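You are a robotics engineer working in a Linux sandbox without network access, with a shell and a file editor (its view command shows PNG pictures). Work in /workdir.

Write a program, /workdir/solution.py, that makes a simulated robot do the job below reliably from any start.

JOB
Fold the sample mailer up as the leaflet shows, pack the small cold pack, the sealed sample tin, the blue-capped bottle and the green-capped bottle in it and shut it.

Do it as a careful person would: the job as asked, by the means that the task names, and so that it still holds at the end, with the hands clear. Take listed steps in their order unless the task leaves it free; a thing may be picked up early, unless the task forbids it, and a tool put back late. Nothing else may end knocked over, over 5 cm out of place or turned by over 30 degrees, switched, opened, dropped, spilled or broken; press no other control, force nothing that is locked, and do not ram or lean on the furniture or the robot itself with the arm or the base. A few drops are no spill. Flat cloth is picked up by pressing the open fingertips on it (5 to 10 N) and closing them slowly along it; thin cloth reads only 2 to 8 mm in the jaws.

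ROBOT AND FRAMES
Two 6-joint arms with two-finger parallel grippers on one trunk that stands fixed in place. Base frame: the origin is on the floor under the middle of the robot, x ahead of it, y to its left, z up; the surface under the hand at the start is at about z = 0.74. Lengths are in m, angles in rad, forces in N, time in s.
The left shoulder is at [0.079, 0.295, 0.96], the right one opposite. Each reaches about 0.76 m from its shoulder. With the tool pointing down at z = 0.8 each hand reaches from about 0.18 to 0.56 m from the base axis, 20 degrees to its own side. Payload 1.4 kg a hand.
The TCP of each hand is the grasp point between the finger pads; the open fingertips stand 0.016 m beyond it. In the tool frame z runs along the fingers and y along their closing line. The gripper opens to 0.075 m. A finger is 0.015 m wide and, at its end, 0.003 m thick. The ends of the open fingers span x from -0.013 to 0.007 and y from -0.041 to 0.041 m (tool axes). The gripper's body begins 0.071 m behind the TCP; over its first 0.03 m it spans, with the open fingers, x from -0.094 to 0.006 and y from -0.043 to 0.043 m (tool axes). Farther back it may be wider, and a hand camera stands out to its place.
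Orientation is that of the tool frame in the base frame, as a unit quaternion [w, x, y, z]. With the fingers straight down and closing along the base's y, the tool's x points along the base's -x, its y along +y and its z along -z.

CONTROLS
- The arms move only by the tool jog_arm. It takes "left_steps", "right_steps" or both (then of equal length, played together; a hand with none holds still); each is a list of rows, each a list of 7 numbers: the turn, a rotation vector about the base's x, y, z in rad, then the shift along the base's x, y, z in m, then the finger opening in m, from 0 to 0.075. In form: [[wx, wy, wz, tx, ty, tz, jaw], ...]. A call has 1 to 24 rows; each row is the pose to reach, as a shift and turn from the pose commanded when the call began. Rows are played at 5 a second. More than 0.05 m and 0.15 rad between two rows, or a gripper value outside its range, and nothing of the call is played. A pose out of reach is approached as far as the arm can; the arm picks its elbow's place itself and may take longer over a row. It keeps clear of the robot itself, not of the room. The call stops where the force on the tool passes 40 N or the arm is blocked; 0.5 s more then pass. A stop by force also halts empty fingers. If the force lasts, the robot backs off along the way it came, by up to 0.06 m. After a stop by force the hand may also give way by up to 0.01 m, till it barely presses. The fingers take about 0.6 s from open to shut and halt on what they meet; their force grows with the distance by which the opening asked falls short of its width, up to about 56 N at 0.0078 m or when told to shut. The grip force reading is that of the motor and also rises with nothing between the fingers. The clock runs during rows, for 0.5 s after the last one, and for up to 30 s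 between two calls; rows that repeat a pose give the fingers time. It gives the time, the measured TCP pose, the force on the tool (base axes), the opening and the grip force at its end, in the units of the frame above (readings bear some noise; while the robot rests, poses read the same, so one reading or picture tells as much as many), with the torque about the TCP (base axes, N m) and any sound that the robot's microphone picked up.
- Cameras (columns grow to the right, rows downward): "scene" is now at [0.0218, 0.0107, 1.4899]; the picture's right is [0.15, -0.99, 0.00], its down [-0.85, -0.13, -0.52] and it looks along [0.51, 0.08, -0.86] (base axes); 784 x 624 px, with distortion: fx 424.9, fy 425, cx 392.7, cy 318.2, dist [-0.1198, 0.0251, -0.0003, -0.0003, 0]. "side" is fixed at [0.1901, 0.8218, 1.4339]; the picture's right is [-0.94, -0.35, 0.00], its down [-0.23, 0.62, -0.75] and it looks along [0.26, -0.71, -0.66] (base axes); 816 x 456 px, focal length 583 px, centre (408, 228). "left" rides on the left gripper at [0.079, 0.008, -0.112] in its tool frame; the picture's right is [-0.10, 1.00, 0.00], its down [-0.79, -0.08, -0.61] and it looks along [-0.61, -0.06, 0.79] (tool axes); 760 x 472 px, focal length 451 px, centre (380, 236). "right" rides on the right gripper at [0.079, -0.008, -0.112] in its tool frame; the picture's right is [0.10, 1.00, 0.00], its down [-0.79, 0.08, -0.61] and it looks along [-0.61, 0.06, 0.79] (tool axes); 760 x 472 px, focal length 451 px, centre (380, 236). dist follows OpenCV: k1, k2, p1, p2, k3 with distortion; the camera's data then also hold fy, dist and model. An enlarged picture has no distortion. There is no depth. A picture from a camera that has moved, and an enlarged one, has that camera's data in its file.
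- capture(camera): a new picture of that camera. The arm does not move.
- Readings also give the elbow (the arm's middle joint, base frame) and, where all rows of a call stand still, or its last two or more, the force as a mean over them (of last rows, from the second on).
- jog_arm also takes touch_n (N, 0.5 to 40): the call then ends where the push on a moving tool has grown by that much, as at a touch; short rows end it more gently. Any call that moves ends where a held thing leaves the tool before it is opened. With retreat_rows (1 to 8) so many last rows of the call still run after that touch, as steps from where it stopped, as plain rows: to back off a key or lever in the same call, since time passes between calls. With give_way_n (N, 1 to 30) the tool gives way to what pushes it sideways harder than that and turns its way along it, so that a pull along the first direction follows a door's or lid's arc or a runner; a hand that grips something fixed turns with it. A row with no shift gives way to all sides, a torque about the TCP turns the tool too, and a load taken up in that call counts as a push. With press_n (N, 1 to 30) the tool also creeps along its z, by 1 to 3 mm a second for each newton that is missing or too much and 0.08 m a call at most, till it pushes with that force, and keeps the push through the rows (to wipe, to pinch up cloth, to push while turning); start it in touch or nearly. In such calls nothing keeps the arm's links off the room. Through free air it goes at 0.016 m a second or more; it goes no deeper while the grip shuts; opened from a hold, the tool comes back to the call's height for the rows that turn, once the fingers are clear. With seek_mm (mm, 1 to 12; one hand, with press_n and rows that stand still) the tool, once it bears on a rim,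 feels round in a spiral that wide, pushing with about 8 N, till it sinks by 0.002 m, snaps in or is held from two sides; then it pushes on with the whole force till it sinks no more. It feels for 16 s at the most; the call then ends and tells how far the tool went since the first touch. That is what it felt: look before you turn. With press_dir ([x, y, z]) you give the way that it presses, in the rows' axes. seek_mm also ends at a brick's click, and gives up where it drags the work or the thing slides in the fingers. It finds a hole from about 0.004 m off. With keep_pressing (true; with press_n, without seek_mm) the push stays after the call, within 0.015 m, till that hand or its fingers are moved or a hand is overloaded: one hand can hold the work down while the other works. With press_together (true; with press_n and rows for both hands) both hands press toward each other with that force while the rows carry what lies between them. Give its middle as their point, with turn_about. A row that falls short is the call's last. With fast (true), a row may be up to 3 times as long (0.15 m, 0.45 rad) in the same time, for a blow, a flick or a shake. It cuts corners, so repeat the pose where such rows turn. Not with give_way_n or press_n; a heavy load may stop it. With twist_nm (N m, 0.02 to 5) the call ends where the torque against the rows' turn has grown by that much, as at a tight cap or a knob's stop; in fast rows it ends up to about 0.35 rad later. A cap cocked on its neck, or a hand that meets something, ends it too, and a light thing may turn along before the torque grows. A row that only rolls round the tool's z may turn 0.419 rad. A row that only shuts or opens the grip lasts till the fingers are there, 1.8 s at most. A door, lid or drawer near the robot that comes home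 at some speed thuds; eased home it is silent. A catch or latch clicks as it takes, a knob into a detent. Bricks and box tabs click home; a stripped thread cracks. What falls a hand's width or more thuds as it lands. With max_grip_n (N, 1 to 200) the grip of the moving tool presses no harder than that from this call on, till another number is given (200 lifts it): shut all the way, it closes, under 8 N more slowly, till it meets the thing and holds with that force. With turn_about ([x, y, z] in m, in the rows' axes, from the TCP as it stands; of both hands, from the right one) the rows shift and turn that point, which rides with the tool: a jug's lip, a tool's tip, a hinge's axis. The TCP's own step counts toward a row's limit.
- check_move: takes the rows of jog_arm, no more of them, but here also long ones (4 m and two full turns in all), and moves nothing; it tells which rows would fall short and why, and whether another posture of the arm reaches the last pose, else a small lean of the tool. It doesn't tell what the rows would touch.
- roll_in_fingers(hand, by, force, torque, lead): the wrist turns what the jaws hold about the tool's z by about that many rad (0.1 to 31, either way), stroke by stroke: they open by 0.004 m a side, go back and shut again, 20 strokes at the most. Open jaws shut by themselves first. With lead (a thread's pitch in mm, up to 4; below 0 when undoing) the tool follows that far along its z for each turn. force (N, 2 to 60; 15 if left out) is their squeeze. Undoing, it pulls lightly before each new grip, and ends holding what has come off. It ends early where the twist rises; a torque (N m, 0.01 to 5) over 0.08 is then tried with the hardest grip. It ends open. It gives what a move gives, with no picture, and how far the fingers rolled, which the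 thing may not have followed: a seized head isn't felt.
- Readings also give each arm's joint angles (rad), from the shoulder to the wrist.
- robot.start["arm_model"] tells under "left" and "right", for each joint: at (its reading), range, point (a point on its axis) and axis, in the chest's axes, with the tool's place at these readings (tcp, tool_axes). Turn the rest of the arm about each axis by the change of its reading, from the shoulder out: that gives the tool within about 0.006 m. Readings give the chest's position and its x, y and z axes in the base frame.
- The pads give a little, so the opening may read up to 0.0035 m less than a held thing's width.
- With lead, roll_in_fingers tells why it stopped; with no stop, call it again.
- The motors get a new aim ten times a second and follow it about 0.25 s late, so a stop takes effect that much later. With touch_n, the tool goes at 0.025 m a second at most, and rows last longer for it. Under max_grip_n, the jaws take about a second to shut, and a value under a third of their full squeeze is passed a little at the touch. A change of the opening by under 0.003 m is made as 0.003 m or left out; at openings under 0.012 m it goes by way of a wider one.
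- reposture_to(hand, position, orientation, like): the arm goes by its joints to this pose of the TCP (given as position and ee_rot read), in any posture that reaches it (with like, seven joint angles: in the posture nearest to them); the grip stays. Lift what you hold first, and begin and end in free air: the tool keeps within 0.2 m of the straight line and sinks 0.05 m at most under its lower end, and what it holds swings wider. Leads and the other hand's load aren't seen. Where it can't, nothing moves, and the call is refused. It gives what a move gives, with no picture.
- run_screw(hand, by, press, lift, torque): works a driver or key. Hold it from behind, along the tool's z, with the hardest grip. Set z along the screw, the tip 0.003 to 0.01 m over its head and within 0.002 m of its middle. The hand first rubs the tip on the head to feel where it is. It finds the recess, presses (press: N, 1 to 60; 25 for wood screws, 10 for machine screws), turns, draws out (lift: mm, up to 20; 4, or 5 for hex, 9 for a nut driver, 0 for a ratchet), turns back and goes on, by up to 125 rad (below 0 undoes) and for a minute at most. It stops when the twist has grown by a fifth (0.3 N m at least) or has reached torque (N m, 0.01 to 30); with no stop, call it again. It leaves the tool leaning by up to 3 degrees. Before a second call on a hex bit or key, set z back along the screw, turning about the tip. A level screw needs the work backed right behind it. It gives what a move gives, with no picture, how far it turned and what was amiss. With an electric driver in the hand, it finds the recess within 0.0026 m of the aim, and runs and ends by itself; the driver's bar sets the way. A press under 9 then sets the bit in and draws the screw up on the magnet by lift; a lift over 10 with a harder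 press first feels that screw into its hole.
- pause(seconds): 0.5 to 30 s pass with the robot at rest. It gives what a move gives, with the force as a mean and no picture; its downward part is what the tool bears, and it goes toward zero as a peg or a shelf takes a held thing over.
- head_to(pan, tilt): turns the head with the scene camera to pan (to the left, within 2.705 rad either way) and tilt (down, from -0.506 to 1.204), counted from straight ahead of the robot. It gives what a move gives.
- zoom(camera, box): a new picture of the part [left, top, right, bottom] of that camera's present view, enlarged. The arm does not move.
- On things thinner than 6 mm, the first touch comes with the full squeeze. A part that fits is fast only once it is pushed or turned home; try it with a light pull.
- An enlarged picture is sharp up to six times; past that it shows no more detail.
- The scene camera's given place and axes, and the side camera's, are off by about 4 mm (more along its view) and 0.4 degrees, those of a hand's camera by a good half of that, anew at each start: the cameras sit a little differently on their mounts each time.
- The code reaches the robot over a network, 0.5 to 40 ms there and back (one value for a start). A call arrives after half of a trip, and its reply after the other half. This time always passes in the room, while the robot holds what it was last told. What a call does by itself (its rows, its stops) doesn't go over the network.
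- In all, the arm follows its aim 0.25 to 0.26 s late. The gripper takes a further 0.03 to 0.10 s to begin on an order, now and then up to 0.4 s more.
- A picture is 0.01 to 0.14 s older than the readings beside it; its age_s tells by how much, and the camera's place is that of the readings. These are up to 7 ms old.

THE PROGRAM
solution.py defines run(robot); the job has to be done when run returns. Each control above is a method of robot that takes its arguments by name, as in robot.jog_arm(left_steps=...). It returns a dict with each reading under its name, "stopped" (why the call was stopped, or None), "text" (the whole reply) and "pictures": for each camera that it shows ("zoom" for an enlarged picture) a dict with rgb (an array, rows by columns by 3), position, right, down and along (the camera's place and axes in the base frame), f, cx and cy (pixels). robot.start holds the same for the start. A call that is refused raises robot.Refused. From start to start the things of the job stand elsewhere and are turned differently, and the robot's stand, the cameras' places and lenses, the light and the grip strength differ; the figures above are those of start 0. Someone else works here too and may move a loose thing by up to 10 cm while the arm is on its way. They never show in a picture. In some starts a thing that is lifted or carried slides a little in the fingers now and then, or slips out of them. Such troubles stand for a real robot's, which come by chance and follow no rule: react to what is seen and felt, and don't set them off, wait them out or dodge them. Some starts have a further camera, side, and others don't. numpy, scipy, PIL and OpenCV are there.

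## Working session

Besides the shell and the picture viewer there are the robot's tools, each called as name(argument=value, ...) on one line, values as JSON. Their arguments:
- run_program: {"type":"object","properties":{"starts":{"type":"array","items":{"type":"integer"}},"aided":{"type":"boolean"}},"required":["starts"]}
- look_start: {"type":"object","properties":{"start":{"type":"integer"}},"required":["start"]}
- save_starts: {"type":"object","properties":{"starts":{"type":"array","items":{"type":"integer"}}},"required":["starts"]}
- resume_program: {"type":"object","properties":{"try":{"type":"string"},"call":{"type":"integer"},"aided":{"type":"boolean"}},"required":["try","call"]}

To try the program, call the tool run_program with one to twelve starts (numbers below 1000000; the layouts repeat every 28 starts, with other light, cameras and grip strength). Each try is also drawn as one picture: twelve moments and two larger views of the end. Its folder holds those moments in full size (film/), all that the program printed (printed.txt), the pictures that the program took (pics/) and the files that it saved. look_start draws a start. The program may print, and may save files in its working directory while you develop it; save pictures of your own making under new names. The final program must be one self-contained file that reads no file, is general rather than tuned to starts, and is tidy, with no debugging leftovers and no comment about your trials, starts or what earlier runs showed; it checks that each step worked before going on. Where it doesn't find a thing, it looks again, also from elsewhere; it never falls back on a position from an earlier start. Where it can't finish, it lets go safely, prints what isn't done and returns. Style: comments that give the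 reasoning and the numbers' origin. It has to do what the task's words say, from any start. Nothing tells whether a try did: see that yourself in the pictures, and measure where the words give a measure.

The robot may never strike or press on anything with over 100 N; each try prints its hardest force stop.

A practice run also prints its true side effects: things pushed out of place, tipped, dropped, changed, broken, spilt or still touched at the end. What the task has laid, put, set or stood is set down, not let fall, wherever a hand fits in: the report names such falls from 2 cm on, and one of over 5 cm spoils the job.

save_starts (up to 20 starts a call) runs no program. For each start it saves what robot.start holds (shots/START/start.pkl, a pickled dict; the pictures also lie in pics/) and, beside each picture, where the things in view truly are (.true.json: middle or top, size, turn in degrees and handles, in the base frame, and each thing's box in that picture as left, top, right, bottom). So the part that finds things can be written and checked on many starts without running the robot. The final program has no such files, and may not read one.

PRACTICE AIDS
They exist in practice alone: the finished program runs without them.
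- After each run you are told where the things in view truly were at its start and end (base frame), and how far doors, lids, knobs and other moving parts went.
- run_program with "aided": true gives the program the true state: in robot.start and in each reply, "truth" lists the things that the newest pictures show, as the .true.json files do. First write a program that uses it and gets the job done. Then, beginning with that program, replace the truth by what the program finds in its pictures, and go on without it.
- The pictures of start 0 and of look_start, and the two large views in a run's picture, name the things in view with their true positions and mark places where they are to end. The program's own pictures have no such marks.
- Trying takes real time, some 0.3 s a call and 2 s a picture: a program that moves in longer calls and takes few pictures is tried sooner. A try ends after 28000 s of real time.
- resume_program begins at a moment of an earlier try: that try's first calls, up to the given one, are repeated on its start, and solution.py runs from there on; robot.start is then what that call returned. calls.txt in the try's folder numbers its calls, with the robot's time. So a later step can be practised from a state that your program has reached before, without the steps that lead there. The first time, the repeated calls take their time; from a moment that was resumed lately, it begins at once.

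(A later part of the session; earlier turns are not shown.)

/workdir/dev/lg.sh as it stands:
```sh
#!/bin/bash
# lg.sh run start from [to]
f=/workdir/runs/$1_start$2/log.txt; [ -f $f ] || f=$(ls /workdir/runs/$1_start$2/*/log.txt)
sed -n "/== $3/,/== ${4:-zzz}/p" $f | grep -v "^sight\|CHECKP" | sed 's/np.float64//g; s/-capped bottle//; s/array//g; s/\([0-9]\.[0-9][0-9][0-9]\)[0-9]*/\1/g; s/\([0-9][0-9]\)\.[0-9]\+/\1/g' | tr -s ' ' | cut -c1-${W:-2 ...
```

run_program(starts=[97,90,84,87], aided=true)

```text
start 97: the program ran to its end; ended at 1271 s after 713 calls; force stops 0; side effects: none; picture: runs/076_start97/film.png
truly, at the start (base frame, m): sample mailer middle [0.316, -0.072, 0.741], turned -43.0 degrees; small cold pack middle [0.347, -0.351, 0.749], turned 126.0 degrees; sample mailer inside top [0.319, -0.069, 0.743], turned -43.0 degrees; sealed sample tin middle [0.453, -0.367, 0.751], turned 7.0 degrees; blue-capped bottle middle [0.252, 0.169, 0.753], turned -158.0 degrees; green-capped bottle middle [0.285, 0.329, 0.753], turned -34.0 degrees; sample mailer left back ear middle [0.284, 0.075, 0.741], turned to 0.0 degrees (shut 90.0, open 0.0); sample mailer left outer wall middle [0.217, 0.021, 0.741], turned to -0.0 degrees (shut 90.0, open 0.0); sample mailer left wall top middle [0.191, 0.046, 0.741], turned to -0.0 degrees (shut 90.0, open 0.0); sample mailer left inner wall middle [0.165, 0.07, 0.741], turned to -0.0 degrees (shut 90.0, open 0.0); sample mailer left lid wing middle [0.349, 0.132, 0.741], turned to 0.0 degrees (shut 90.0, open 0.0); sample mailer back wall middle [0.376, -0.009, 0.741], turned to -0.0 degrees (shut 90.0, open 0.0); sample mailer left front ear middle [0.168, -0.049, 0.741], turned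 to -0.0 degrees (shut 90.0, open 0.0); sample mailer lid middle [0.434, 0.053, 0.741], turned to -0.0 degrees (shut 90.0, open 0.0); sample mailer right front ear middle [0.348, -0.219, 0.741], turned to -0.0 degrees (shut 90.0, open 0.0); sample mailer front wall middle [0.257, -0.135, 0.741], turned to 0.0 degrees (shut 90.0, open 0.0)
truly, at the end (base frame, m): sample mailer middle [0.408, -0.004, 0.741], turned -93.0 degrees; small cold pack middle [0.415, -0.034, 0.752], turned 176.0 degrees; sample mailer inside top [0.412, -0.004, 0.743], turned -93.0 degrees; sealed sample tin middle [0.416, 0.018, 0.754], turned 17.0 degrees; blue-capped bottle middle [0.414, -0.074, 0.756], turned 176.0 degrees; green-capped bottle middle [0.408, 0.06, 0.756], turned -2.0 degrees; sample mailer right wall top middle [0.404, -0.104, 0.807], turned to 89.9 degrees (shut 90.0, open 0.0); sample mailer right front ear middle [0.373, -0.103, 0.773], turned to 89.5 degrees (shut 90.0, open 0.0); sample mailer right outer wall middle [0.403, -0.108, 0.774], turned to 89.6 degrees (shut 90.0, open 0.0); sample mailer left wall top middle [0.413, 0.096, 0.807], turned to 90.4 degrees (shut 90.0, open 0.0); sample mailer right inner wall middle [0.404, -0.1, 0.775], turned to 89.5 degrees (shut 90.0, open 0.0); sample mailer right lid wing middle [0.405, -0.097, 0.78], turned to 89.1 degrees (shut 90.0, open 0.0); sample mailer left front ear middle [0.383, 0.097, 0.773], turned to 89.5 degrees (shut 90.0, open 0.0); sample mailer right back ear middle [0.433, -0.106, 0.772], turned to 89.5 degrees (shut 90.0, open 0.0); sample mailer left outer wall middle [0.413, 0.099, 0.774], turned to 89.6 degrees (shut 90.0, open 0.0)
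truly, parts that move: sample mailer left back ear turns from 90 (shut) to 0 (open) degrees: 0 at the start, -74 to 145 on the way, 89.5 at the end; sample mailer left outer wall turns from 90 (shut) to 0 (open) degrees: -0 at the start, -0 to 90.4 on the way, 89.6 at the end; sample mailer left wall top turns from 90 (shut) to 0 (open) degrees: -0 at the start, -0.1 to 99.5 on the way, 90.4 at the end; sample mailer left inner wall turns from 90 (shut) to 0 (open) degrees: -0 at the start, -0 to 99.2 on the way, 89 at the end; sample mailer left lid wing turns from 90 (shut) to 0 (open) degrees: 0 at the start, 0 to 152.7 on the way, 89 at the end; sample mailer back wall turns from 90 (shut) to 0 (open) degrees: -0 at the start, -0.1 to 159.8 on the way, 91 at the end; sample mailer left front ear turns from 90 (shut) to 0 (open) degrees: -0 at the start, -76.2 to 144 on the way, 89.5 at the end; sample mailer lid turns from 90 (shut) to 0 (open) degrees: -0 at the start, -44.6 to 91.5 on the way, 91.5 at the end
DONE

start 90: the program ran to its end; ended at 1319 s after 718 calls; force stops 0; side effects: none; picture: runs/076_start90/film.png
truly, at the start (base frame, m): sample mailer middle [0.485, -0.007, 0.741], turned 90.0 degrees; small cold pack middle [0.334, -0.455, 0.749], turned 20.0 degrees; sample mailer inside top [0.481, -0.007, 0.743], turned 90.0 degrees; sealed sample tin middle [0.367, -0.276, 0.751], turned 4.0 degrees; blue-capped bottle middle [0.342, 0.286, 0.753], turned 143.0 degrees; green-capped bottle middle [0.276, 0.156, 0.753], turned -105.0 degrees; sample mailer tuck flap middle [0.233, -0.009, 0.741], turned to -0.0 degrees (shut 90.0, open 0.0); sample mailer lid middle [0.314, -0.008, 0.741], turned to -0.0 degrees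 (shut 90.0, open 0.0); sample mailer right lid wing middle [0.313, 0.108, 0.741], turned to 0.0 degrees (shut 90.0, open 0.0); sample mailer left lid wing middle [0.315, -0.124, 0.741], turned to 0.0 degrees (shut 90.0, open 0.0); sample mailer back wall middle [0.399, -0.007, 0.741], turned to -0.0 degrees (shut 90.0, open 0.0); sample mailer right back ear middle [0.399, 0.117, 0.741], turned to 0.0 degrees (shut 90.0, open 0.0); sample mailer left back ear middle [0.401, -0.131, 0.741], turned to 0.0 degrees (shut 90.0, open 0.0); sample mailer left wall top middle [0.487, -0.178, 0.741], turned to 0.0 degrees (shut 90.0, open 0.0); sample mailer left outer wall middle [0.486, -0.143, 0.741], turned to -0.0 degrees (shut 90.0, open 0.0); sample mailer left inner wall middle [0.487, -0.214, 0.741], turned to 0.0 degrees (shut 90.0, open 0.0)
truly, at the end (base frame, m): sample mailer middle [0.405, -0.003, 0.741], turned -90.0 degrees; small cold pack middle [0.408, -0.033, 0.752], turned -5.0 degrees; sample mailer inside top [0.409, -0.003, 0.743], turned -90.0 degrees; sealed sample tin middle [0.42, 0.018, 0.754], turned 3.0 degrees; blue-capped bottle middle [0.414, -0.073, 0.756], turned 175.0 degrees; green-capped bottle middle [0.402, 0.063, 0.756], turned 1.0 degrees; sample mailer right wall top middle [0.404, -0.103, 0.807], turned to 89.6 degrees (shut 90.0, open 0.0); sample mailer right front ear middle [0.374, -0.103, 0.773], turned to 89.5 degrees (shut 90.0, open 0.0); sample mailer left wall top middle [0.406, 0.097, 0.807], turned to 89.8 degrees (shut 90.0, open 0.0); sample mailer right outer wall middle [0.404, -0.106, 0.774], turned to 89.6 degrees (shut 90.0, open 0.0); sample mailer left front ear middle [0.376, 0.097, 0.773], turned to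 89.5 degrees (shut 90.0, open 0.0); sample mailer right inner wall middle [0.404, -0.099, 0.775], turned to 89.7 degrees (shut 90.0, open 0.0); sample mailer left outer wall middle [0.406, 0.101, 0.774], turned to 89.6 degrees (shut 90.0, open 0.0); sample mailer right lid wing middle [0.406, -0.095, 0.78], turned to 89.6 degrees (shut 90.0, open 0.0)
truly, parts that move: sample mailer tuck flap turns from 90 (shut) to 0 (open) degrees: -0 at the start, -0 to 121 on the way, 88.1 at the end; sample mailer lid turns from 90 (shut) to 0 (open) degrees: -0 at the start, -45.6 to 91.5 on the way, 91.5 at the end; sample mailer right lid wing turns from 90 (shut) to 0 (open) degrees: 0 at the start, -6.8 to 155.5 on the way, 89.6 at the end; sample mailer left lid wing turns from 90 (shut) to 0 (open) degrees: 0 at the start, 0 to 153.4 on the way, 89.1 at the end; sample mailer back wall turns from 90 (shut) to 0 (open) degrees: -0 at the start, -0.1 to 160.7 on the way, 91.1 at the end; sample mailer right back ear turns from 90 (shut) to 0 (open) degrees: 0 at the start, -76.7 to 147.3 on the way, 89.5 at the end; sample mailer left back ear turns from 90 (shut) to 0 (open) degrees: 0 at the start, -76.7 to 146 on the way, 89.5 at the end; sample mailer left wall top turns from 90 (shut) to 0 (open) degrees: 0 at the start, 0 to 99.4 on the way, 89.8 at the end
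DONE

start 84: the program ran to its end; ended at 1210 s after 653 calls; force stops 0; side effects: none; picture: runs/076_start84/film.png
truly, at the start (base frame, m): sample mailer middle [0.434, 0.024, 0.741], turned -102.0 degrees; small cold pack middle [0.553, -0.292, 0.749], turned -42.0 degrees; sample mailer inside top [0.438, 0.023, 0.743], turned -102.0 degrees; sealed sample tin middle [0.346, -0.294, 0.751], turned 144.0 degrees; blue-capped bottle middle [0.389, 0.423, 0.753], turned -12.0 degrees; green-capped bottle middle [0.626, 0.329, 0.753], turned -111.0 degrees; sample mailer right front ear middle [0.324, -0.079, 0.741], turned to -0.0 degrees (shut 90.0, open 0.0); sample mailer right wall top middle [0.397, -0.144, 0.741], turned to 0.0 degrees (shut 90.0, open 0.0); sample mailer right outer wall middle [0.405, -0.109, 0.741], turned to -0.0 degrees (shut 90.0, open 0.0); sample mailer right inner wall middle [0.39, -0.179, 0.741], turned to 0.0 degrees (shut 90.0, open 0.0); sample mailer left front ear middle [0.377, 0.163, 0.741], turned to -0.0 degrees (shut 90.0, open 0.0); sample mailer front wall middle [0.35, 0.042, 0.741], turned to 0.0 degrees (shut 90.0, open 0.0); sample mailer right back ear middle [0.49, -0.115, 0.741], turned to 0.0 degrees (shut 90.0, open 0.0); sample mailer left outer wall middle [0.463, 0.157, 0.741], turned to -0.0 degrees (shut 90.0, open 0.0); sample mailer left wall top middle [0.47, 0.192, 0.741], turned to 0.0 degrees (shut 90.0, open 0.0); sample mailer back wall middle [0.518, 0.005, 0.741], turned to -0.0 degrees (shut 90.0, open 0.0)
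truly, at the end (base frame, m): sample mailer middle [0.401, -0.001, 0.741], turned -87.0 degrees; small cold pack middle [0.41, -0.027, 0.752], turned 4.0 degrees; sample mailer inside top [0.405, -0.001, 0.743], turned -87.0 degrees; sealed sample tin middle [0.405, 0.024, 0.754], turned 142.0 degrees; blue-capped bottle middle [0.412, -0.066, 0.756], turned 3.0 degrees; green-capped bottle middle [0.413, 0.065, 0.756], turned -178.0 degrees; sample mailer right wall top middle [0.406, -0.101, 0.807], turned to 89.5 degrees (shut 90.0, open 0.0); sample mailer left wall top middle [0.397, 0.099, 0.807], turned to 89.9 degrees (shut 90.0, open 0.0); sample mailer right front ear middle [0.375, -0.102, 0.773], turned to 89.5 degrees (shut 90.0, open 0.0); sample mailer right outer wall middle [0.406, -0.104, 0.774], turned to 89.6 degrees (shut 90.0, open 0.0); sample mailer left front ear middle [0.366, 0.098, 0.773], turned to 89.5 degrees (shut 90.0, open 0.0); sample mailer left outer wall middle [0.397, 0.103, 0.774], turned to 89.6 degrees (shut 90.0, open 0.0); sample mailer right inner wall middle [0.405, -0.097, 0.775], turned to 89.8 degrees (shut 90.0, open 0.0); sample mailer right lid wing middle [0.407, -0.093, 0.78], turned to 89.1 degrees (shut 90.0, open 0.0); sample mailer left inner wall middle [0.397, 0.096, 0.775], turned to 89.5 degrees (shut 90.0, open 0.0); sample mailer left lid wing middle [0.399, 0.092, 0.78], turned to 89.1 degrees (shut 90.0, open 0.0)
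truly, parts that move: sample mailer right front ear turns from 90 (shut) to 0 (open) degrees: -0 at the start, -73 to 147.2 on the way, 89.5 at the end; sample mailer right wall top turns from 90 (shut) to 0 (open) degrees: 0 at the start, 0 to 99.4 on the way, 89.5 at the end; sample mailer right outer wall turns from 90 (shut) to 0 (open) degrees: -0 at the start, -0 to 90.4 on the way, 89.6 at the end; sample mailer right inner wall turns from 90 (shut) to 0 (open) degrees: 0 at the start, -0.1 to 109.5 on the way, 89.8 at the end; sample mailer left front ear turns from 90 (shut) to 0 (open) degrees: -0 at the start, -73 to 145.6 on the way, 89.5 at the end; sample mailer front wall turns from 90 (shut) to 0 (open) degrees: 0 at the start, 0 to 159.5 on the way, 89.4 at the end; sample mailer right back ear turns from 90 (shut) to 0 (open) degrees: 0 at the start, -75.2 to 145.8 on the way, 89.5 at the end; sample mailer left outer wall turns from 90 (shut) to 0 (open) degrees: -0 at the start, -0.5 to 90.4 on the way, 89.6 at the end
DONE

start 87: the program ran to its end; ended at 1141 s after 619 calls; force stops 0; side effects: none; picture: runs/076_start87/film.png
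truly, at the start (base frame, m): sample mailer middle [0.414, 0.078, 0.741], turned -87.0 degrees; small cold pack middle [0.52, -0.295, 0.749], turned -70.0 degrees; sample mailer inside top [0.418, 0.078, 0.743], turned -87.0 degrees; sealed sample tin middle [0.582, -0.113, 0.751], turned 90.0 degrees; blue-capped bottle middle [0.514, 0.33, 0.753], turned -19.0 degrees; green-capped bottle middle [0.554, 0.468, 0.753], turned -53.0 degrees; sample mailer right front ear middle [0.334, -0.05, 0.741], turned to -0.0 degrees (shut 90.0, open 0.0); sample mailer right wall top middle [0.422, -0.094, 0.741], turned to 0.0 degrees (shut 90.0, open 0.0); sample mailer right outer wall middle [0.42, -0.058, 0.741], turned to -0.0 degrees (shut 90.0, open 0.0); sample mailer right inner wall middle [0.423, -0.129, 0.741], turned to 0.0 degrees (shut 90.0, open 0.0); sample mailer front wall middle [0.328, 0.074, 0.741], turned to 0.0 degrees (shut 90.0, open 0.0); sample mailer right back ear middle [0.505, -0.042, 0.741], turned to 0.0 degrees (shut 90.0, open 0.0); sample mailer back wall middle [0.501, 0.082, 0.741], turned to -0.0 degrees (shut 90.0, open 0.0); sample mailer right lid wing middle [0.59, -0.031, 0.741], turned to 0.0 degrees (shut 90.0, open 0.0); sample mailer left front ear middle [0.324, 0.198, 0.741], turned to -0.0 degrees (shut 90.0, open 0.0); sample mailer left outer wall middle [0.408, 0.214, 0.741], turned to -0.0 degrees (shut 90.0, open 0.0)
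truly, at the end (base frame, m): sample mailer middle [0.424, 0.011, 0.741], turned -88.0 degrees; small cold pack middle [0.434, -0.018, 0.752], turned 2.0 degrees; sample mailer inside top [0.428, 0.011, 0.743], turned -88.0 degrees; sealed sample tin middle [0.437, 0.032, 0.754], turned 71.0 degrees; blue-capped bottle middle [0.431, -0.057, 0.756], turned 2.0 degrees; green-capped bottle middle [0.427, 0.076, 0.756], turned 2.0 degrees; sample mailer left wall top middle [0.421, 0.111, 0.807], turned to 89.8 degrees (shut 90.0, open 0.0); sample mailer left front ear middle [0.39, 0.109, 0.773], turned to 89.5 degrees (shut 90.0, open 0.0); sample mailer left outer wall middle [0.421, 0.114, 0.774], turned to 89.6 degrees (shut 90.0, open 0.0); sample mailer left inner wall middle [0.421, 0.107, 0.775], turned to 89.6 degrees (shut 90.0, open 0.0); sample mailer right wall top middle [0.428, -0.09, 0.807], turned to 90.4 degrees (shut 90.0, open 0.0); sample mailer left lid wing middle [0.422, 0.103, 0.78], turned to 89.1 degrees (shut 90.0, open 0.0); sample mailer right front ear middle [0.398, -0.091, 0.773], turned to 89.5 degrees (shut 90.0, open 0.0); sample mailer left back ear middle [0.45, 0.112, 0.772], turned to 89.5 degrees (shut 90.0, open 0.0)
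truly, parts that move: sample mailer right front ear turns from 90 (shut) to 0 (open) degrees: -0 at the start, -74.6 to 150.1 on the way, 89.5 at the end; sample mailer right wall top turns from 90 (shut) to 0 (open) degrees: 0 at the start, 0 to 99.5 on the way, 90.4 at the end; sample mailer right outer wall turns from 90 (shut) to 0 (open) degrees: -0 at the start, -0 to 90.4 on the way, 89.6 at the end; sample mailer right inner wall turns from 90 (shut) to 0 (open) degrees: 0 at the start, -0.1 to 105.8 on the way, 89 at the end; sample mailer front wall turns from 90 (shut) to 0 (open) degrees: 0 at the start, 0 to 160 on the way, 89.4 at the end; sample mailer right back ear turns from 90 (shut) to 0 (open) degrees: 0 at the start, -71.7 to 146 on the way, 89.5 at the end; sample mailer back wall turns from 90 (shut) to 0 (open) degrees: -0 at the start, -0 to 159.1 on the way, 91 at the end; sample mailer right lid wing turns from 90 (shut) to 0 (open) degrees: 0 at the start, -5.9 to 157.4 on the way, 90.8 at the end
DONE
```

```bash
cd /workdir; python3 dev/sumlog.py 076; for s in 97 90 84 87; do echo "# $s"; W=190 dev/lg.sh 076 $s flap | grep -v "^ *reply: *$"; done
```

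```text
start84 DONE | pack3 2; left_wing 2; right_wing 3; shut 2 slip
start87 DONE | shut 2 slip
start90 DONE | turn_blank 9; side_walls 4 slip slip; flap 2 miss; left_wing 2; right_wing 3; shut 2 slip
start97 DONE | make_room 3 RETREAT; keep_room 1; side_walls 4 slip slip; pack3 2; left_wing 2; right_wing 3; shut 2 slip q0.75
# 97
== flap
LOOK t1016 [ 0.434 -0.002] -1.4 q0.92 err [ 3 -2] -0.4 F=18/nan lid=-26/-22 | FW=89 LIW=89 RIW=89 RWT=90
LOOK t1044 [ 0.434 -0.002] -1.2 q0.96 err [ 3 -2] -0.2 F=62/nan lid=-23/-20 | FW=89 LIW=89 RIW=89 RWT=90
== left_wing
 wing pinch 0.002
 truth [0.431, 0.0, 0.741] y-1.0 t0 FW=89 LBE=90 LIW=89 LLW=41 LOW=90 LWT=90 RFE=90 RIW=89 ROW=90 RWT=90
 truth [0.431, 0.0, 0.741] y-1.0 t0 BW=89 FW=89 LLW=18 LWT=90 lid=1 RBE=90 RFE=90 RIW=89 ROW=90 RWT=90
 truth [0.428, -0.002, 0.741] y0.0 t0 FW=90 LBE=90 LLW=27 LWT=90 lid=11 RBE=90 RFE=90 RIW=89 ROW=90 RWT=90
LOOK t1083 [0.422 0.004] 3.2 q0.97 err [ 3 -2] -0.8 F=62/nan lid=3/3 LW=28/nan | FW=90 RIW=89 RWT=90
 truth [0.423, -0.004, 0.742] y0.0 t0 FW=91 LBE=90 LIW=89 LLW=153 LWT=90 lid=9 RFE=90 RIW=89 ROW=90 RWT=90
LOOK t1109 [ 0.426 -0.006] -0.8 q0.90 err [ 3 -2] -0.8 F=62/nan lid=3/2 LW=88/nan | FW=91 RIW=89 RWT=90
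== right_wing
LOOK t1126 [ 0.426 -0.008] -1.3 q0.92 err [ 3 -3] -0.3 F=62/nan lid=2/2 | FW=89 LIW=89 LWT=90
 wing pinch 0.002
 truth [0.423, -0.005, 0.741] y-1.0 t0 FW=88 LFE=90 LIW=89 LOW=90 LWT=90 RBE=90 RIW=89 RLW=41 ROW=90 RWT=90
 truth [0.423, -0.005, 0.742] y-1.0 t0 BW=89 FW=88 LBE=90 LFE=90 LIW=89 LLW=88 LOW=90 LWT=90 RLW=18 RWT=90
 truth [0.416, 0.002, 0.742] y-2.0 t0 FW=89 LFE=90 LIW=89 LOW=90 LWT=90 lid=12 RBE=90 RIW=89 RLW=19 RWT=90
LOOK t1165 [ 0.408 -0.012] -4.9 q0.93 err [ 3 -4] 0.1 F=62/nan lid=3/3 RW=20/nan | FW=90 LIW=89 LWT=90
 truth [0.407, -0.006, 0.742] y-3.0 t0 FW=90 LFE=90 LIW=89 LOW=90 LWT=90 lid=1 RBE=90 RIW=89 RLW=153 RWT=90
LOOK t1191 [ 0.411 -0.009] -3.3 q0.91 err [ 3 -4] -0.3 F=62/nan lid=0/1 RW=88/nan | FW=90 LIW=89 LWT=90
== shut
 frame 62 0.0 -0.07
LOOK t1198 [ 0.411 -0.007] -3.1 q0.82 err [ 3 -2] -0.1 F=62/nan lid=0/nan | LWT=90 RIW=89
 truth [0.407, -0.005, 0.741] y-2.0 t0 BW=91 FW=90 LBE=90 LLW=89 lid=64 RBE=90 RFE=90 RLW=89 RWT=90 TF=121
 reply: stopped in row 2 (right hand): the held thing left the tool; the commanded pose is now the measured one
 stopped: [(([ 0.86, 0.36, 2.24, -0.14, 1.62, -0.8 ]), ([0.3, 0.7, 0.5]))]
 truth [0.408, -0.004, 0.741] y-3.0 t0 BW=91 FW=90 LBE=90 lid=83 RBE=90 RFE=90 RIW=89 RLW=89 RWT=90 TF=96
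 lid [-47 -3.048 62] [-1.4 -2.1 14]
 truth [0.408, -0.004, 0.741] y-3.0 t0 BW=91 FW=89 LBE=90 LWT=90 lid=92 RFE=90 RIW=90 RLW=89 RWT=90 TF=88
LOOK t1271 [ 0.411 -0.008] -3.0 q0.75 err [ 3 -4] 0.0 F=89/nan lid=90/nan | LWT=90 RIW=90
 frame 91 0.67 0.67
DONE
# 90
== flap
LOOK t1064 [0.441 0.001] -0.1 q0.96 err [13 -1] -0.1 F=19/nan lid=-26/-24 | FW=89 LIW=89 RIW=89 RWT=90
 miss left 0.016 [0.13 1.06 0.7 1.42 0.73 1.76]
LOOK t1093 [0.441 0.001] 0.0 q0.94 err [13 -1] 0.0 F=63/nan lid=-23/-20 | FW=89 LIW=89 RIW=89 RWT=90
== left_wing
 wing pinch 0.002
 truth [0.428, 0.001, 0.741] y-1.0 t0 FW=89 LBE=90 LIW=89 LLW=41 LOW=90 LWT=90 RFE=90 RIW=89 ROW=90 RWT=90
 truth [0.428, 0.001, 0.741] y-1.0 t0 BW=89 FW=89 LLW=18 LWT=90 RBE=90 RFE=90 RIW=89 ROW=90 RWT=90
 truth [0.421, -0.014, 0.742] y-2.0 t0 FW=91 LBE=90 LLW=33 LWT=90 lid=9 RBE=90 RFE=90 RIW=89 ROW=90 RWT=90
LOOK t1134 [ 0.424 -0.002] 2.7 q0.94 err [14 -1] 0.7 F=63/nan lid=3/2 LW=34/nan | FW=91 RIW=89
 truth [0.413, -0.004, 0.741] y1.0 t0 FW=91 LBE=90 LIW=89 LLW=153 LWT=90 lid=1 RFE=90 RIW=90 ROW=90 RWT=90
LOOK t1161 [ 0.427 -0.004] 0.8 q0.94 err [14 0] 0.8 F=63/nan lid=-0/-0 LW=88/nan | FW=91 RIW=90
== right_wing
LOOK t1175 [ 0.43 -0.004] 1.4 q0.94 err [14 -2] 0.4 F=63/nan lid=-0/-0 | FW=88 LIW=89 LWT=90
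 wing pinch 0.002
 truth [0.416, -0.002, 0.742] y1.0 t0 FW=88 LFE=90 LIW=89 LOW=90 LWT=90 RBE=90 RIW=90 RLW=41 ROW=90 RWT=90
 truth [0.416, -0.002, 0.742] y1.0 t0 BW=90 FW=89 LBE=90 LFE=90 LIW=89 LLW=88 LOW=90 LWT=90 RLW=18 RWT=90
 truth [0.412, 0.003, 0.742] y1.0 t0 FW=89 LFE=90 LIW=89 LLW=88 LOW=90 LWT=90 lid=12 RBE=90 RLW=24 RWT=90
LOOK t1212 [ 0.415 -0.011] -3.2 q0.97 err [13 -2] 0.8 F=63/nan lid=4/3 RW=26/nan | FW=89 LIW=89
 truth [0.406, -0.004, 0.743] y-1.0 t1 FW=90 LFE=90 LIW=90 LOW=90 LWT=90 lid=6 RBE=90 RIW=90 RLW=156 RWT=90
LOOK t1239 [ 0.42 -0.006] 0.1 q0.95 err [14 -2] 1.1 F=63/nan lid=3/3 RW=89/nan | FW=89 LIW=90
== shut
 frame 64 0.0 -0.07
LOOK t1246 [ 0.42 -0.006] -0.2 q0.94 err [14 -2] 0.8 F=63/nan lid=3/nan | RIW=90
 truth [0.406, -0.003, 0.741] y0.0 t0 BW=91 FW=90 LBE=90 LLW=88 lid=63 RBE=90 RFE=90 RLW=90 RWT=90 TF=121
 reply: stopped in row 2 (right hand): the held thing left the tool; the commanded pose is now the measured one
 stopped: [(([ 0.9 , 0.27, 2.32, -0.28, 1.61, -0.82]), ([ 1.2, -0.7, 1.1]))]
 truth [0.405, -0.003, 0.741] y0.0 t0 BW=91 FW=90 LBE=90 lid=79 RBE=90 RFE=90 RIW=90 RLW=90 RWT=90 TF=99
 lid [-47 0.672 60] [-0.5 1.5 12]
 truth [0.405, -0.003, 0.741] y0.0 t0 FW=89 LBE=90 LLW=89 LWT=90 lid=92 RFE=90 RIW=90 RLW=90 RWT=90 TF=88
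LOOK t1318 [ 0.419 -0.005] -0.1 q0.83 err [14 -2] -0.1 F=89/nan lid=90/nan | RIW=90
 frame 91 0.69 0.69
DONE
# 84
== flap
LOOK t962 [ 0.433 -0.006] 1.6 q0.98 err [ 5 -2] -0.4 F=25/nan lid=-25/-23 | FW=89 LIW=89 RIW=89
LOOK t989 [ 0.434 -0.006] 1.5 q0.99 err [ 6 -1] -0.5 F=61/nan lid=-22/-21 | FW=88 LIW=89 RIW=89
== left_wing
 wing pinch 0.002
 truth [0.428, -0.004, 0.743] y2.0 t1 FW=90 LBE=90 LIW=89 LLW=41 LOW=90 LWT=90 RFE=90 RIW=89 ROW=90 RWT=90
 truth [0.428, -0.004, 0.742] y2.0 t0 BW=91 FW=88 LLW=18 LWT=90 lid=-3 RBE=90 RFE=90 RIW=89 ROW=90 RWT=90
 truth [0.424, -0.009, 0.741] y2.0 t0 FW=89 LBE=90 LLW=24 LWT=90 lid=12 RBE=90 RFE=90 RIW=89 ROW=90 RWT=90
LOOK t1026 [ 0.421 -0.002] 5.6 q0.97 err [ 6 -2] -0.4 F=61/nan lid=4/3 LW=26/nan | FW=90 RIW=89
 truth [0.42, -0.005, 0.742] y2.0 t1 FW=90 LBE=90 LIW=89 LLW=152 LWT=90 lid=4 RFE=90 RIW=90 ROW=90 RWT=90
LOOK t1052 [ 0.425 -0.007] 2.4 q0.98 err [ 5 -2] 0.4 F=61/nan lid=3/2 LW=87/nan | FW=90 RIW=90
== right_wing
LOOK t1067 [ 0.426 -0.007] 2.6 q0.98 err [ 5 -2] -0.4 F=61/nan lid=3/2 | FW=89 LIW=89 LWT=90
 wing pinch 0.002
 truth [0.421, -0.005, 0.742] y3.0 t0 FW=88 LFE=90 LIW=89 LOW=90 LWT=90 RBE=90 RIW=90 RLW=42 ROW=90 RWT=90
 truth [0.421, -0.005, 0.742] y3.0 t0 BW=90 FW=88 LBE=90 LFE=90 LIW=89 LLW=88 LOW=90 LWT=90 RLW=18 RWT=90
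 truth [0.412, 0.008, 0.742] y4.0 t0 FW=90 LBE=90 LFE=90 LIW=89 LOW=90 LWT=90 lid=11 RBE=90 RLW=25 RWT=90
LOOK t1106 [ 0.406 -0.007] -0.6 q0.98 err [ 6 -2] 0.4 F=61/nan lid=4/3 RW=26/nan | FW=90 LIW=89
 truth [0.404, 0.0, 0.742] y2.0 t0 FW=91 LFE=90 LIW=90 LOW=90 LWT=90 lid=4 RBE=90 RIW=90 RLW=152 RWT=90
LOOK t1132 [ 0.409 -0.003] 2.0 q0.98 err [ 5 -3] -0.0 F=61/nan lid=2/1 RW=87/nan | FW=90 LIW=90
== shut
 frame 49 0.01 -0.05
LOOK t1139 [ 0.41 -0.002] 2.1 q0.99 err [ 6 -2] 0.1 F=61/nan lid=1/nan | LIW=90 RIW=90
 truth [0.405, 0.0, 0.741] y2.0 t0 BW=91 FW=90 LBE=90 LLW=88 lid=62 RBE=90 RFE=90 RLW=88 RWT=90 TF=119
 reply: stopped in row 2 (right hand): the held thing left the tool; the commanded pose is now the measured one
 stopped: [(([ 0.86, 0.3 , 2.3 , -0.18, 1.54, -0.88]), ([-1.2, -0.3, 2.8]))]
 truth [0.401, -0.001, 0.741] y3.0 t0 BW=91 FW=90 LBE=90 lid=83 RBE=90 RFE=90 RIW=90 RLW=89 RWT=90 TF=96
 lid [-50 -3.835 60] [-1.5 -0.5 12. ]
 truth [0.401, -0.001, 0.741] y3.0 t0 BW=91 FW=89 LBE=90 LWT=90 lid=92 RFE=90 RIW=90 RLW=89 RWT=90 TF=88
LOOK t1210 [ 0.406 -0.003] 2.5 q0.99 err [ 5 -2] -0.5 F=89/nan lid=90/nan | LIW=90 RIW=90
 frame 91 0.81 0.81
DONE
# 87
== flap
LOOK t940 [ 0.432 -0.003] 0.4 q0.98 err [ 4 -1] 0.4 F=19/nan lid=-21/-20 | FW=89 LIW=89 RIW=89 RWT=91
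LOOK t969 [ 0.433 -0.003] 0.4 q0.94 err [ 5 -1] 0.4 F=61/nan lid=-21/-20 | FW=89 LIW=89 RIW=89 RWT=91
== left_wing
 wing pinch 0.002
 truth [0.428, -0.002, 0.742] y0.0 t0 FW=89 LBE=90 LIW=89 LLW=41 LOW=90 LWT=90 RFE=90 RIW=89 ROW=90 RWT=91
 truth [0.428, -0.002, 0.742] y0.0 t0 BW=90 FW=89 LLW=18 LWT=90 RBE=90 RFE=90 RIW=89 ROW=90 RWT=91
 truth [0.428, -0.002, 0.742] y0.0 t0 FW=89 LBE=90 LIW=89 LLW=155 LWT=90 lid=-1 RFE=90 RIW=89 ROW=90 RWT=90
LOOK t1007 [ 0.433 -0.003] 0.3 q0.97 err [ 5 -1] 0.3 F=42/nan lid=-3/-2 LW=89/nan | FW=88 RIW=89 RWT=90
== right_wing
LOOK t1024 [ 0.431 -0.004] 0.9 q0.96 err [ 4 -2] 0.9 F=42/nan lid=-3/-2 | FW=89 LIW=89
 wing pinch 0.002
 truth [0.426, -0.002, 0.742] y0.0 t0 FW=89 LFE=90 LIW=89 LOW=90 LWT=90 RBE=90 RIW=89 RLW=41 ROW=90 RWT=90
 truth [0.426, -0.002, 0.742] y0.0 t0 BW=90 FW=88 LBE=90 LFE=90 LIW=90 LLW=89 LOW=90 LWT=90 RLW=18 RWT=90
 truth [0.424, 0.011, 0.742] y3.0 t1 FW=91 LFE=90 LIW=90 LOW=90 LWT=90 lid=4 RBE=90 RIW=89 RLW=157 RWT=90
LOOK t1062 [0.427 0.009] 3.0 q0.92 err [ 4 -1] -0.0 F=36/nan lid=2/2 RW=91/nan | FW=90 LIW=90
== shut
 frame 91 0.04 0.04
LOOK t1069 [0.428 0.009] 2.8 q0.97 err [ 5 -1] -0.2 F=36/nan lid=2/nan | LIW=90 RWT=90
 truth [0.425, 0.011, 0.741] y2.0 t0 BW=91 FW=90 LBE=90 LLW=89 lid=66 RBE=90 RFE=90 RLW=91 RWT=90 TF=114
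 reply: stopped in row 2 (right hand): the held thing left the tool; the commanded pose is now the measured one
 stopped: [(([ 0.81, 0.42, 2.15, -0.11, 1.52, -0.96]), ([ 1.1, -0.8, 3.6]))]
 truth [0.424, 0.01, 0.741] y2.0 t0 BW=91 FW=90 LBE=90 lid=82 RBE=90 RFE=90 RIW=89 RLW=91 RWT=90 TF=97
 lid [-48 -3.390 61] [ 0.8 -0.5 12]
 truth [0.424, 0.011, 0.741] y2.0 t0 BW=91 FW=89 LBE=90 LWT=90 lid=92 RFE=90 RIW=89 RLW=91 RWT=90 TF=88
LOOK t1140 [0.429 0.009] 2.4 q0.89 err [ 5 -2] 0.4 F=89/nan lid=90/nan | LIW=90 RWT=90
 frame 91 0.77 0.77
DONE
```

View /workdir/runs/076_start97/film.png

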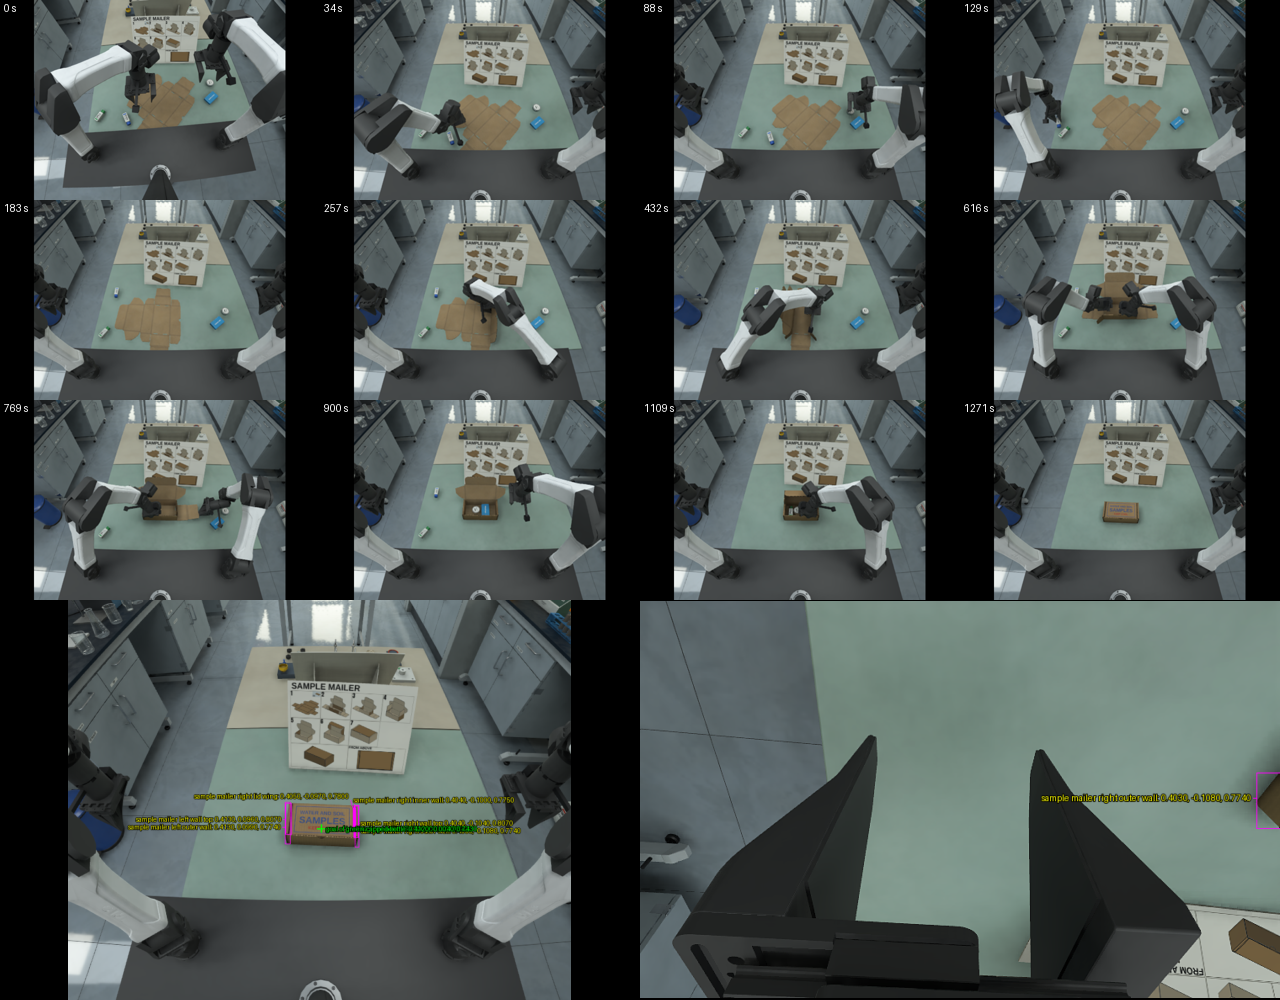

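```bash
cd /workdir; ls runs/076_start84/pics | tail -30 | tr '\n' ' '; cat dev/mont.py; grep -n "" runs/076_start84/calls.txt | sed -n '1,3p'; awk '$0 ~ /zoom/' runs/076_start84/calls.txt | tail -20
```

```text
623_zoom.json 623_zoom.png 631_zoom.json 631_zoom.png 635_zoom.json 635_zoom.png 638_zoom.json 638_zoom.png 651_zoom.json 651_zoom.png 654_zoom.json 654_zoom.png 667_zoom.json 667_zoom.png 670_zoom.json 670_zoom.png 671_zoom.json 671_zoom.png 674_zoom.json 674_zoom.png 691_zoom.json 691_zoom.png 697_zoom.json 697_zoom.png 703_zoom.json 703_zoom.png 707_zoom.json 707_zoom.png 708_zoom.json 708_zoom.png import sys
from PIL import Image, ImageDraw
# usage: mont.py cols width files...
cols=int(sys.argv[1]); w=int(sys.argv[2]); fs=sys.argv[3:]
ims=[Image.open(f).convert('RGB') for f in fs]
ims=[i.resize((w,int(i.size[1]*w/i.size[0])),Image.LANCZOS) for i in ims]
rows=[ims[k:k+cols] for k in range(0,len(ims),cols)]
H=sum(max(i.size[1] for i in r) for r in rows)
W=Image.new('RGB',(cols*w,H)); y=0; k=0
for r in rows:
    for c,i in enumerate(r):
        W.paste(i,(c*w,y)); ImageDraw.Draw(W).text((c*w+3,y+3),fs[k].split('/')[-1][:-4],fill=(255,255,0)); k+=1
    y+=max(i.size[1] for i in r)
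W.save('/tmp/m.png')
1:1 2.4 s jog_arm
2:2 3.5 s head_to
3:3 3.5 s capture
538 997.9 s zoom
541 1001.6 s zoom
553 1018.8 s zoom
556 1025.7 s zoom
568 1045.1 s zoom
571 1051.9 s zoom
578 1067.0 s zoom
582 1076.9 s zoom
585 1080.6 s zoom
598 1098.6 s zoom
601 1105.7 s zoom
613 1125.1 s zoom
616 1132.2 s zoom
617 1132.5 s zoom
620 1139.1 s zoom
637 1166.7 s zoom
643 1172.6 s zoom
648 1204.7 s zoom
652 1210.0 s zoom
653 1210.3 s zoom
```

```bash
cd /workdir/runs/076_start84/pics; ls *.png | tail -22 | tr '\n' ' '; f=$(ls *.png | tail -20 | head -12); python3 /workdir/dev/mont.py 4 400 $f
```

```text
575_zoom.png 585_zoom.png 589_zoom.png 592_zoom.png 605_zoom.png 608_zoom.png 620_zoom.png 623_zoom.png 631_zoom.png 635_zoom.png 638_zoom.png 651_zoom.png 654_zoom.png 667_zoom.png 670_zoom.png 671_zoom.png 674_zoom.png 691_zoom.png 697_zoom.png 703_zoom.png 707_zoom.png 708_zoom.png 
```

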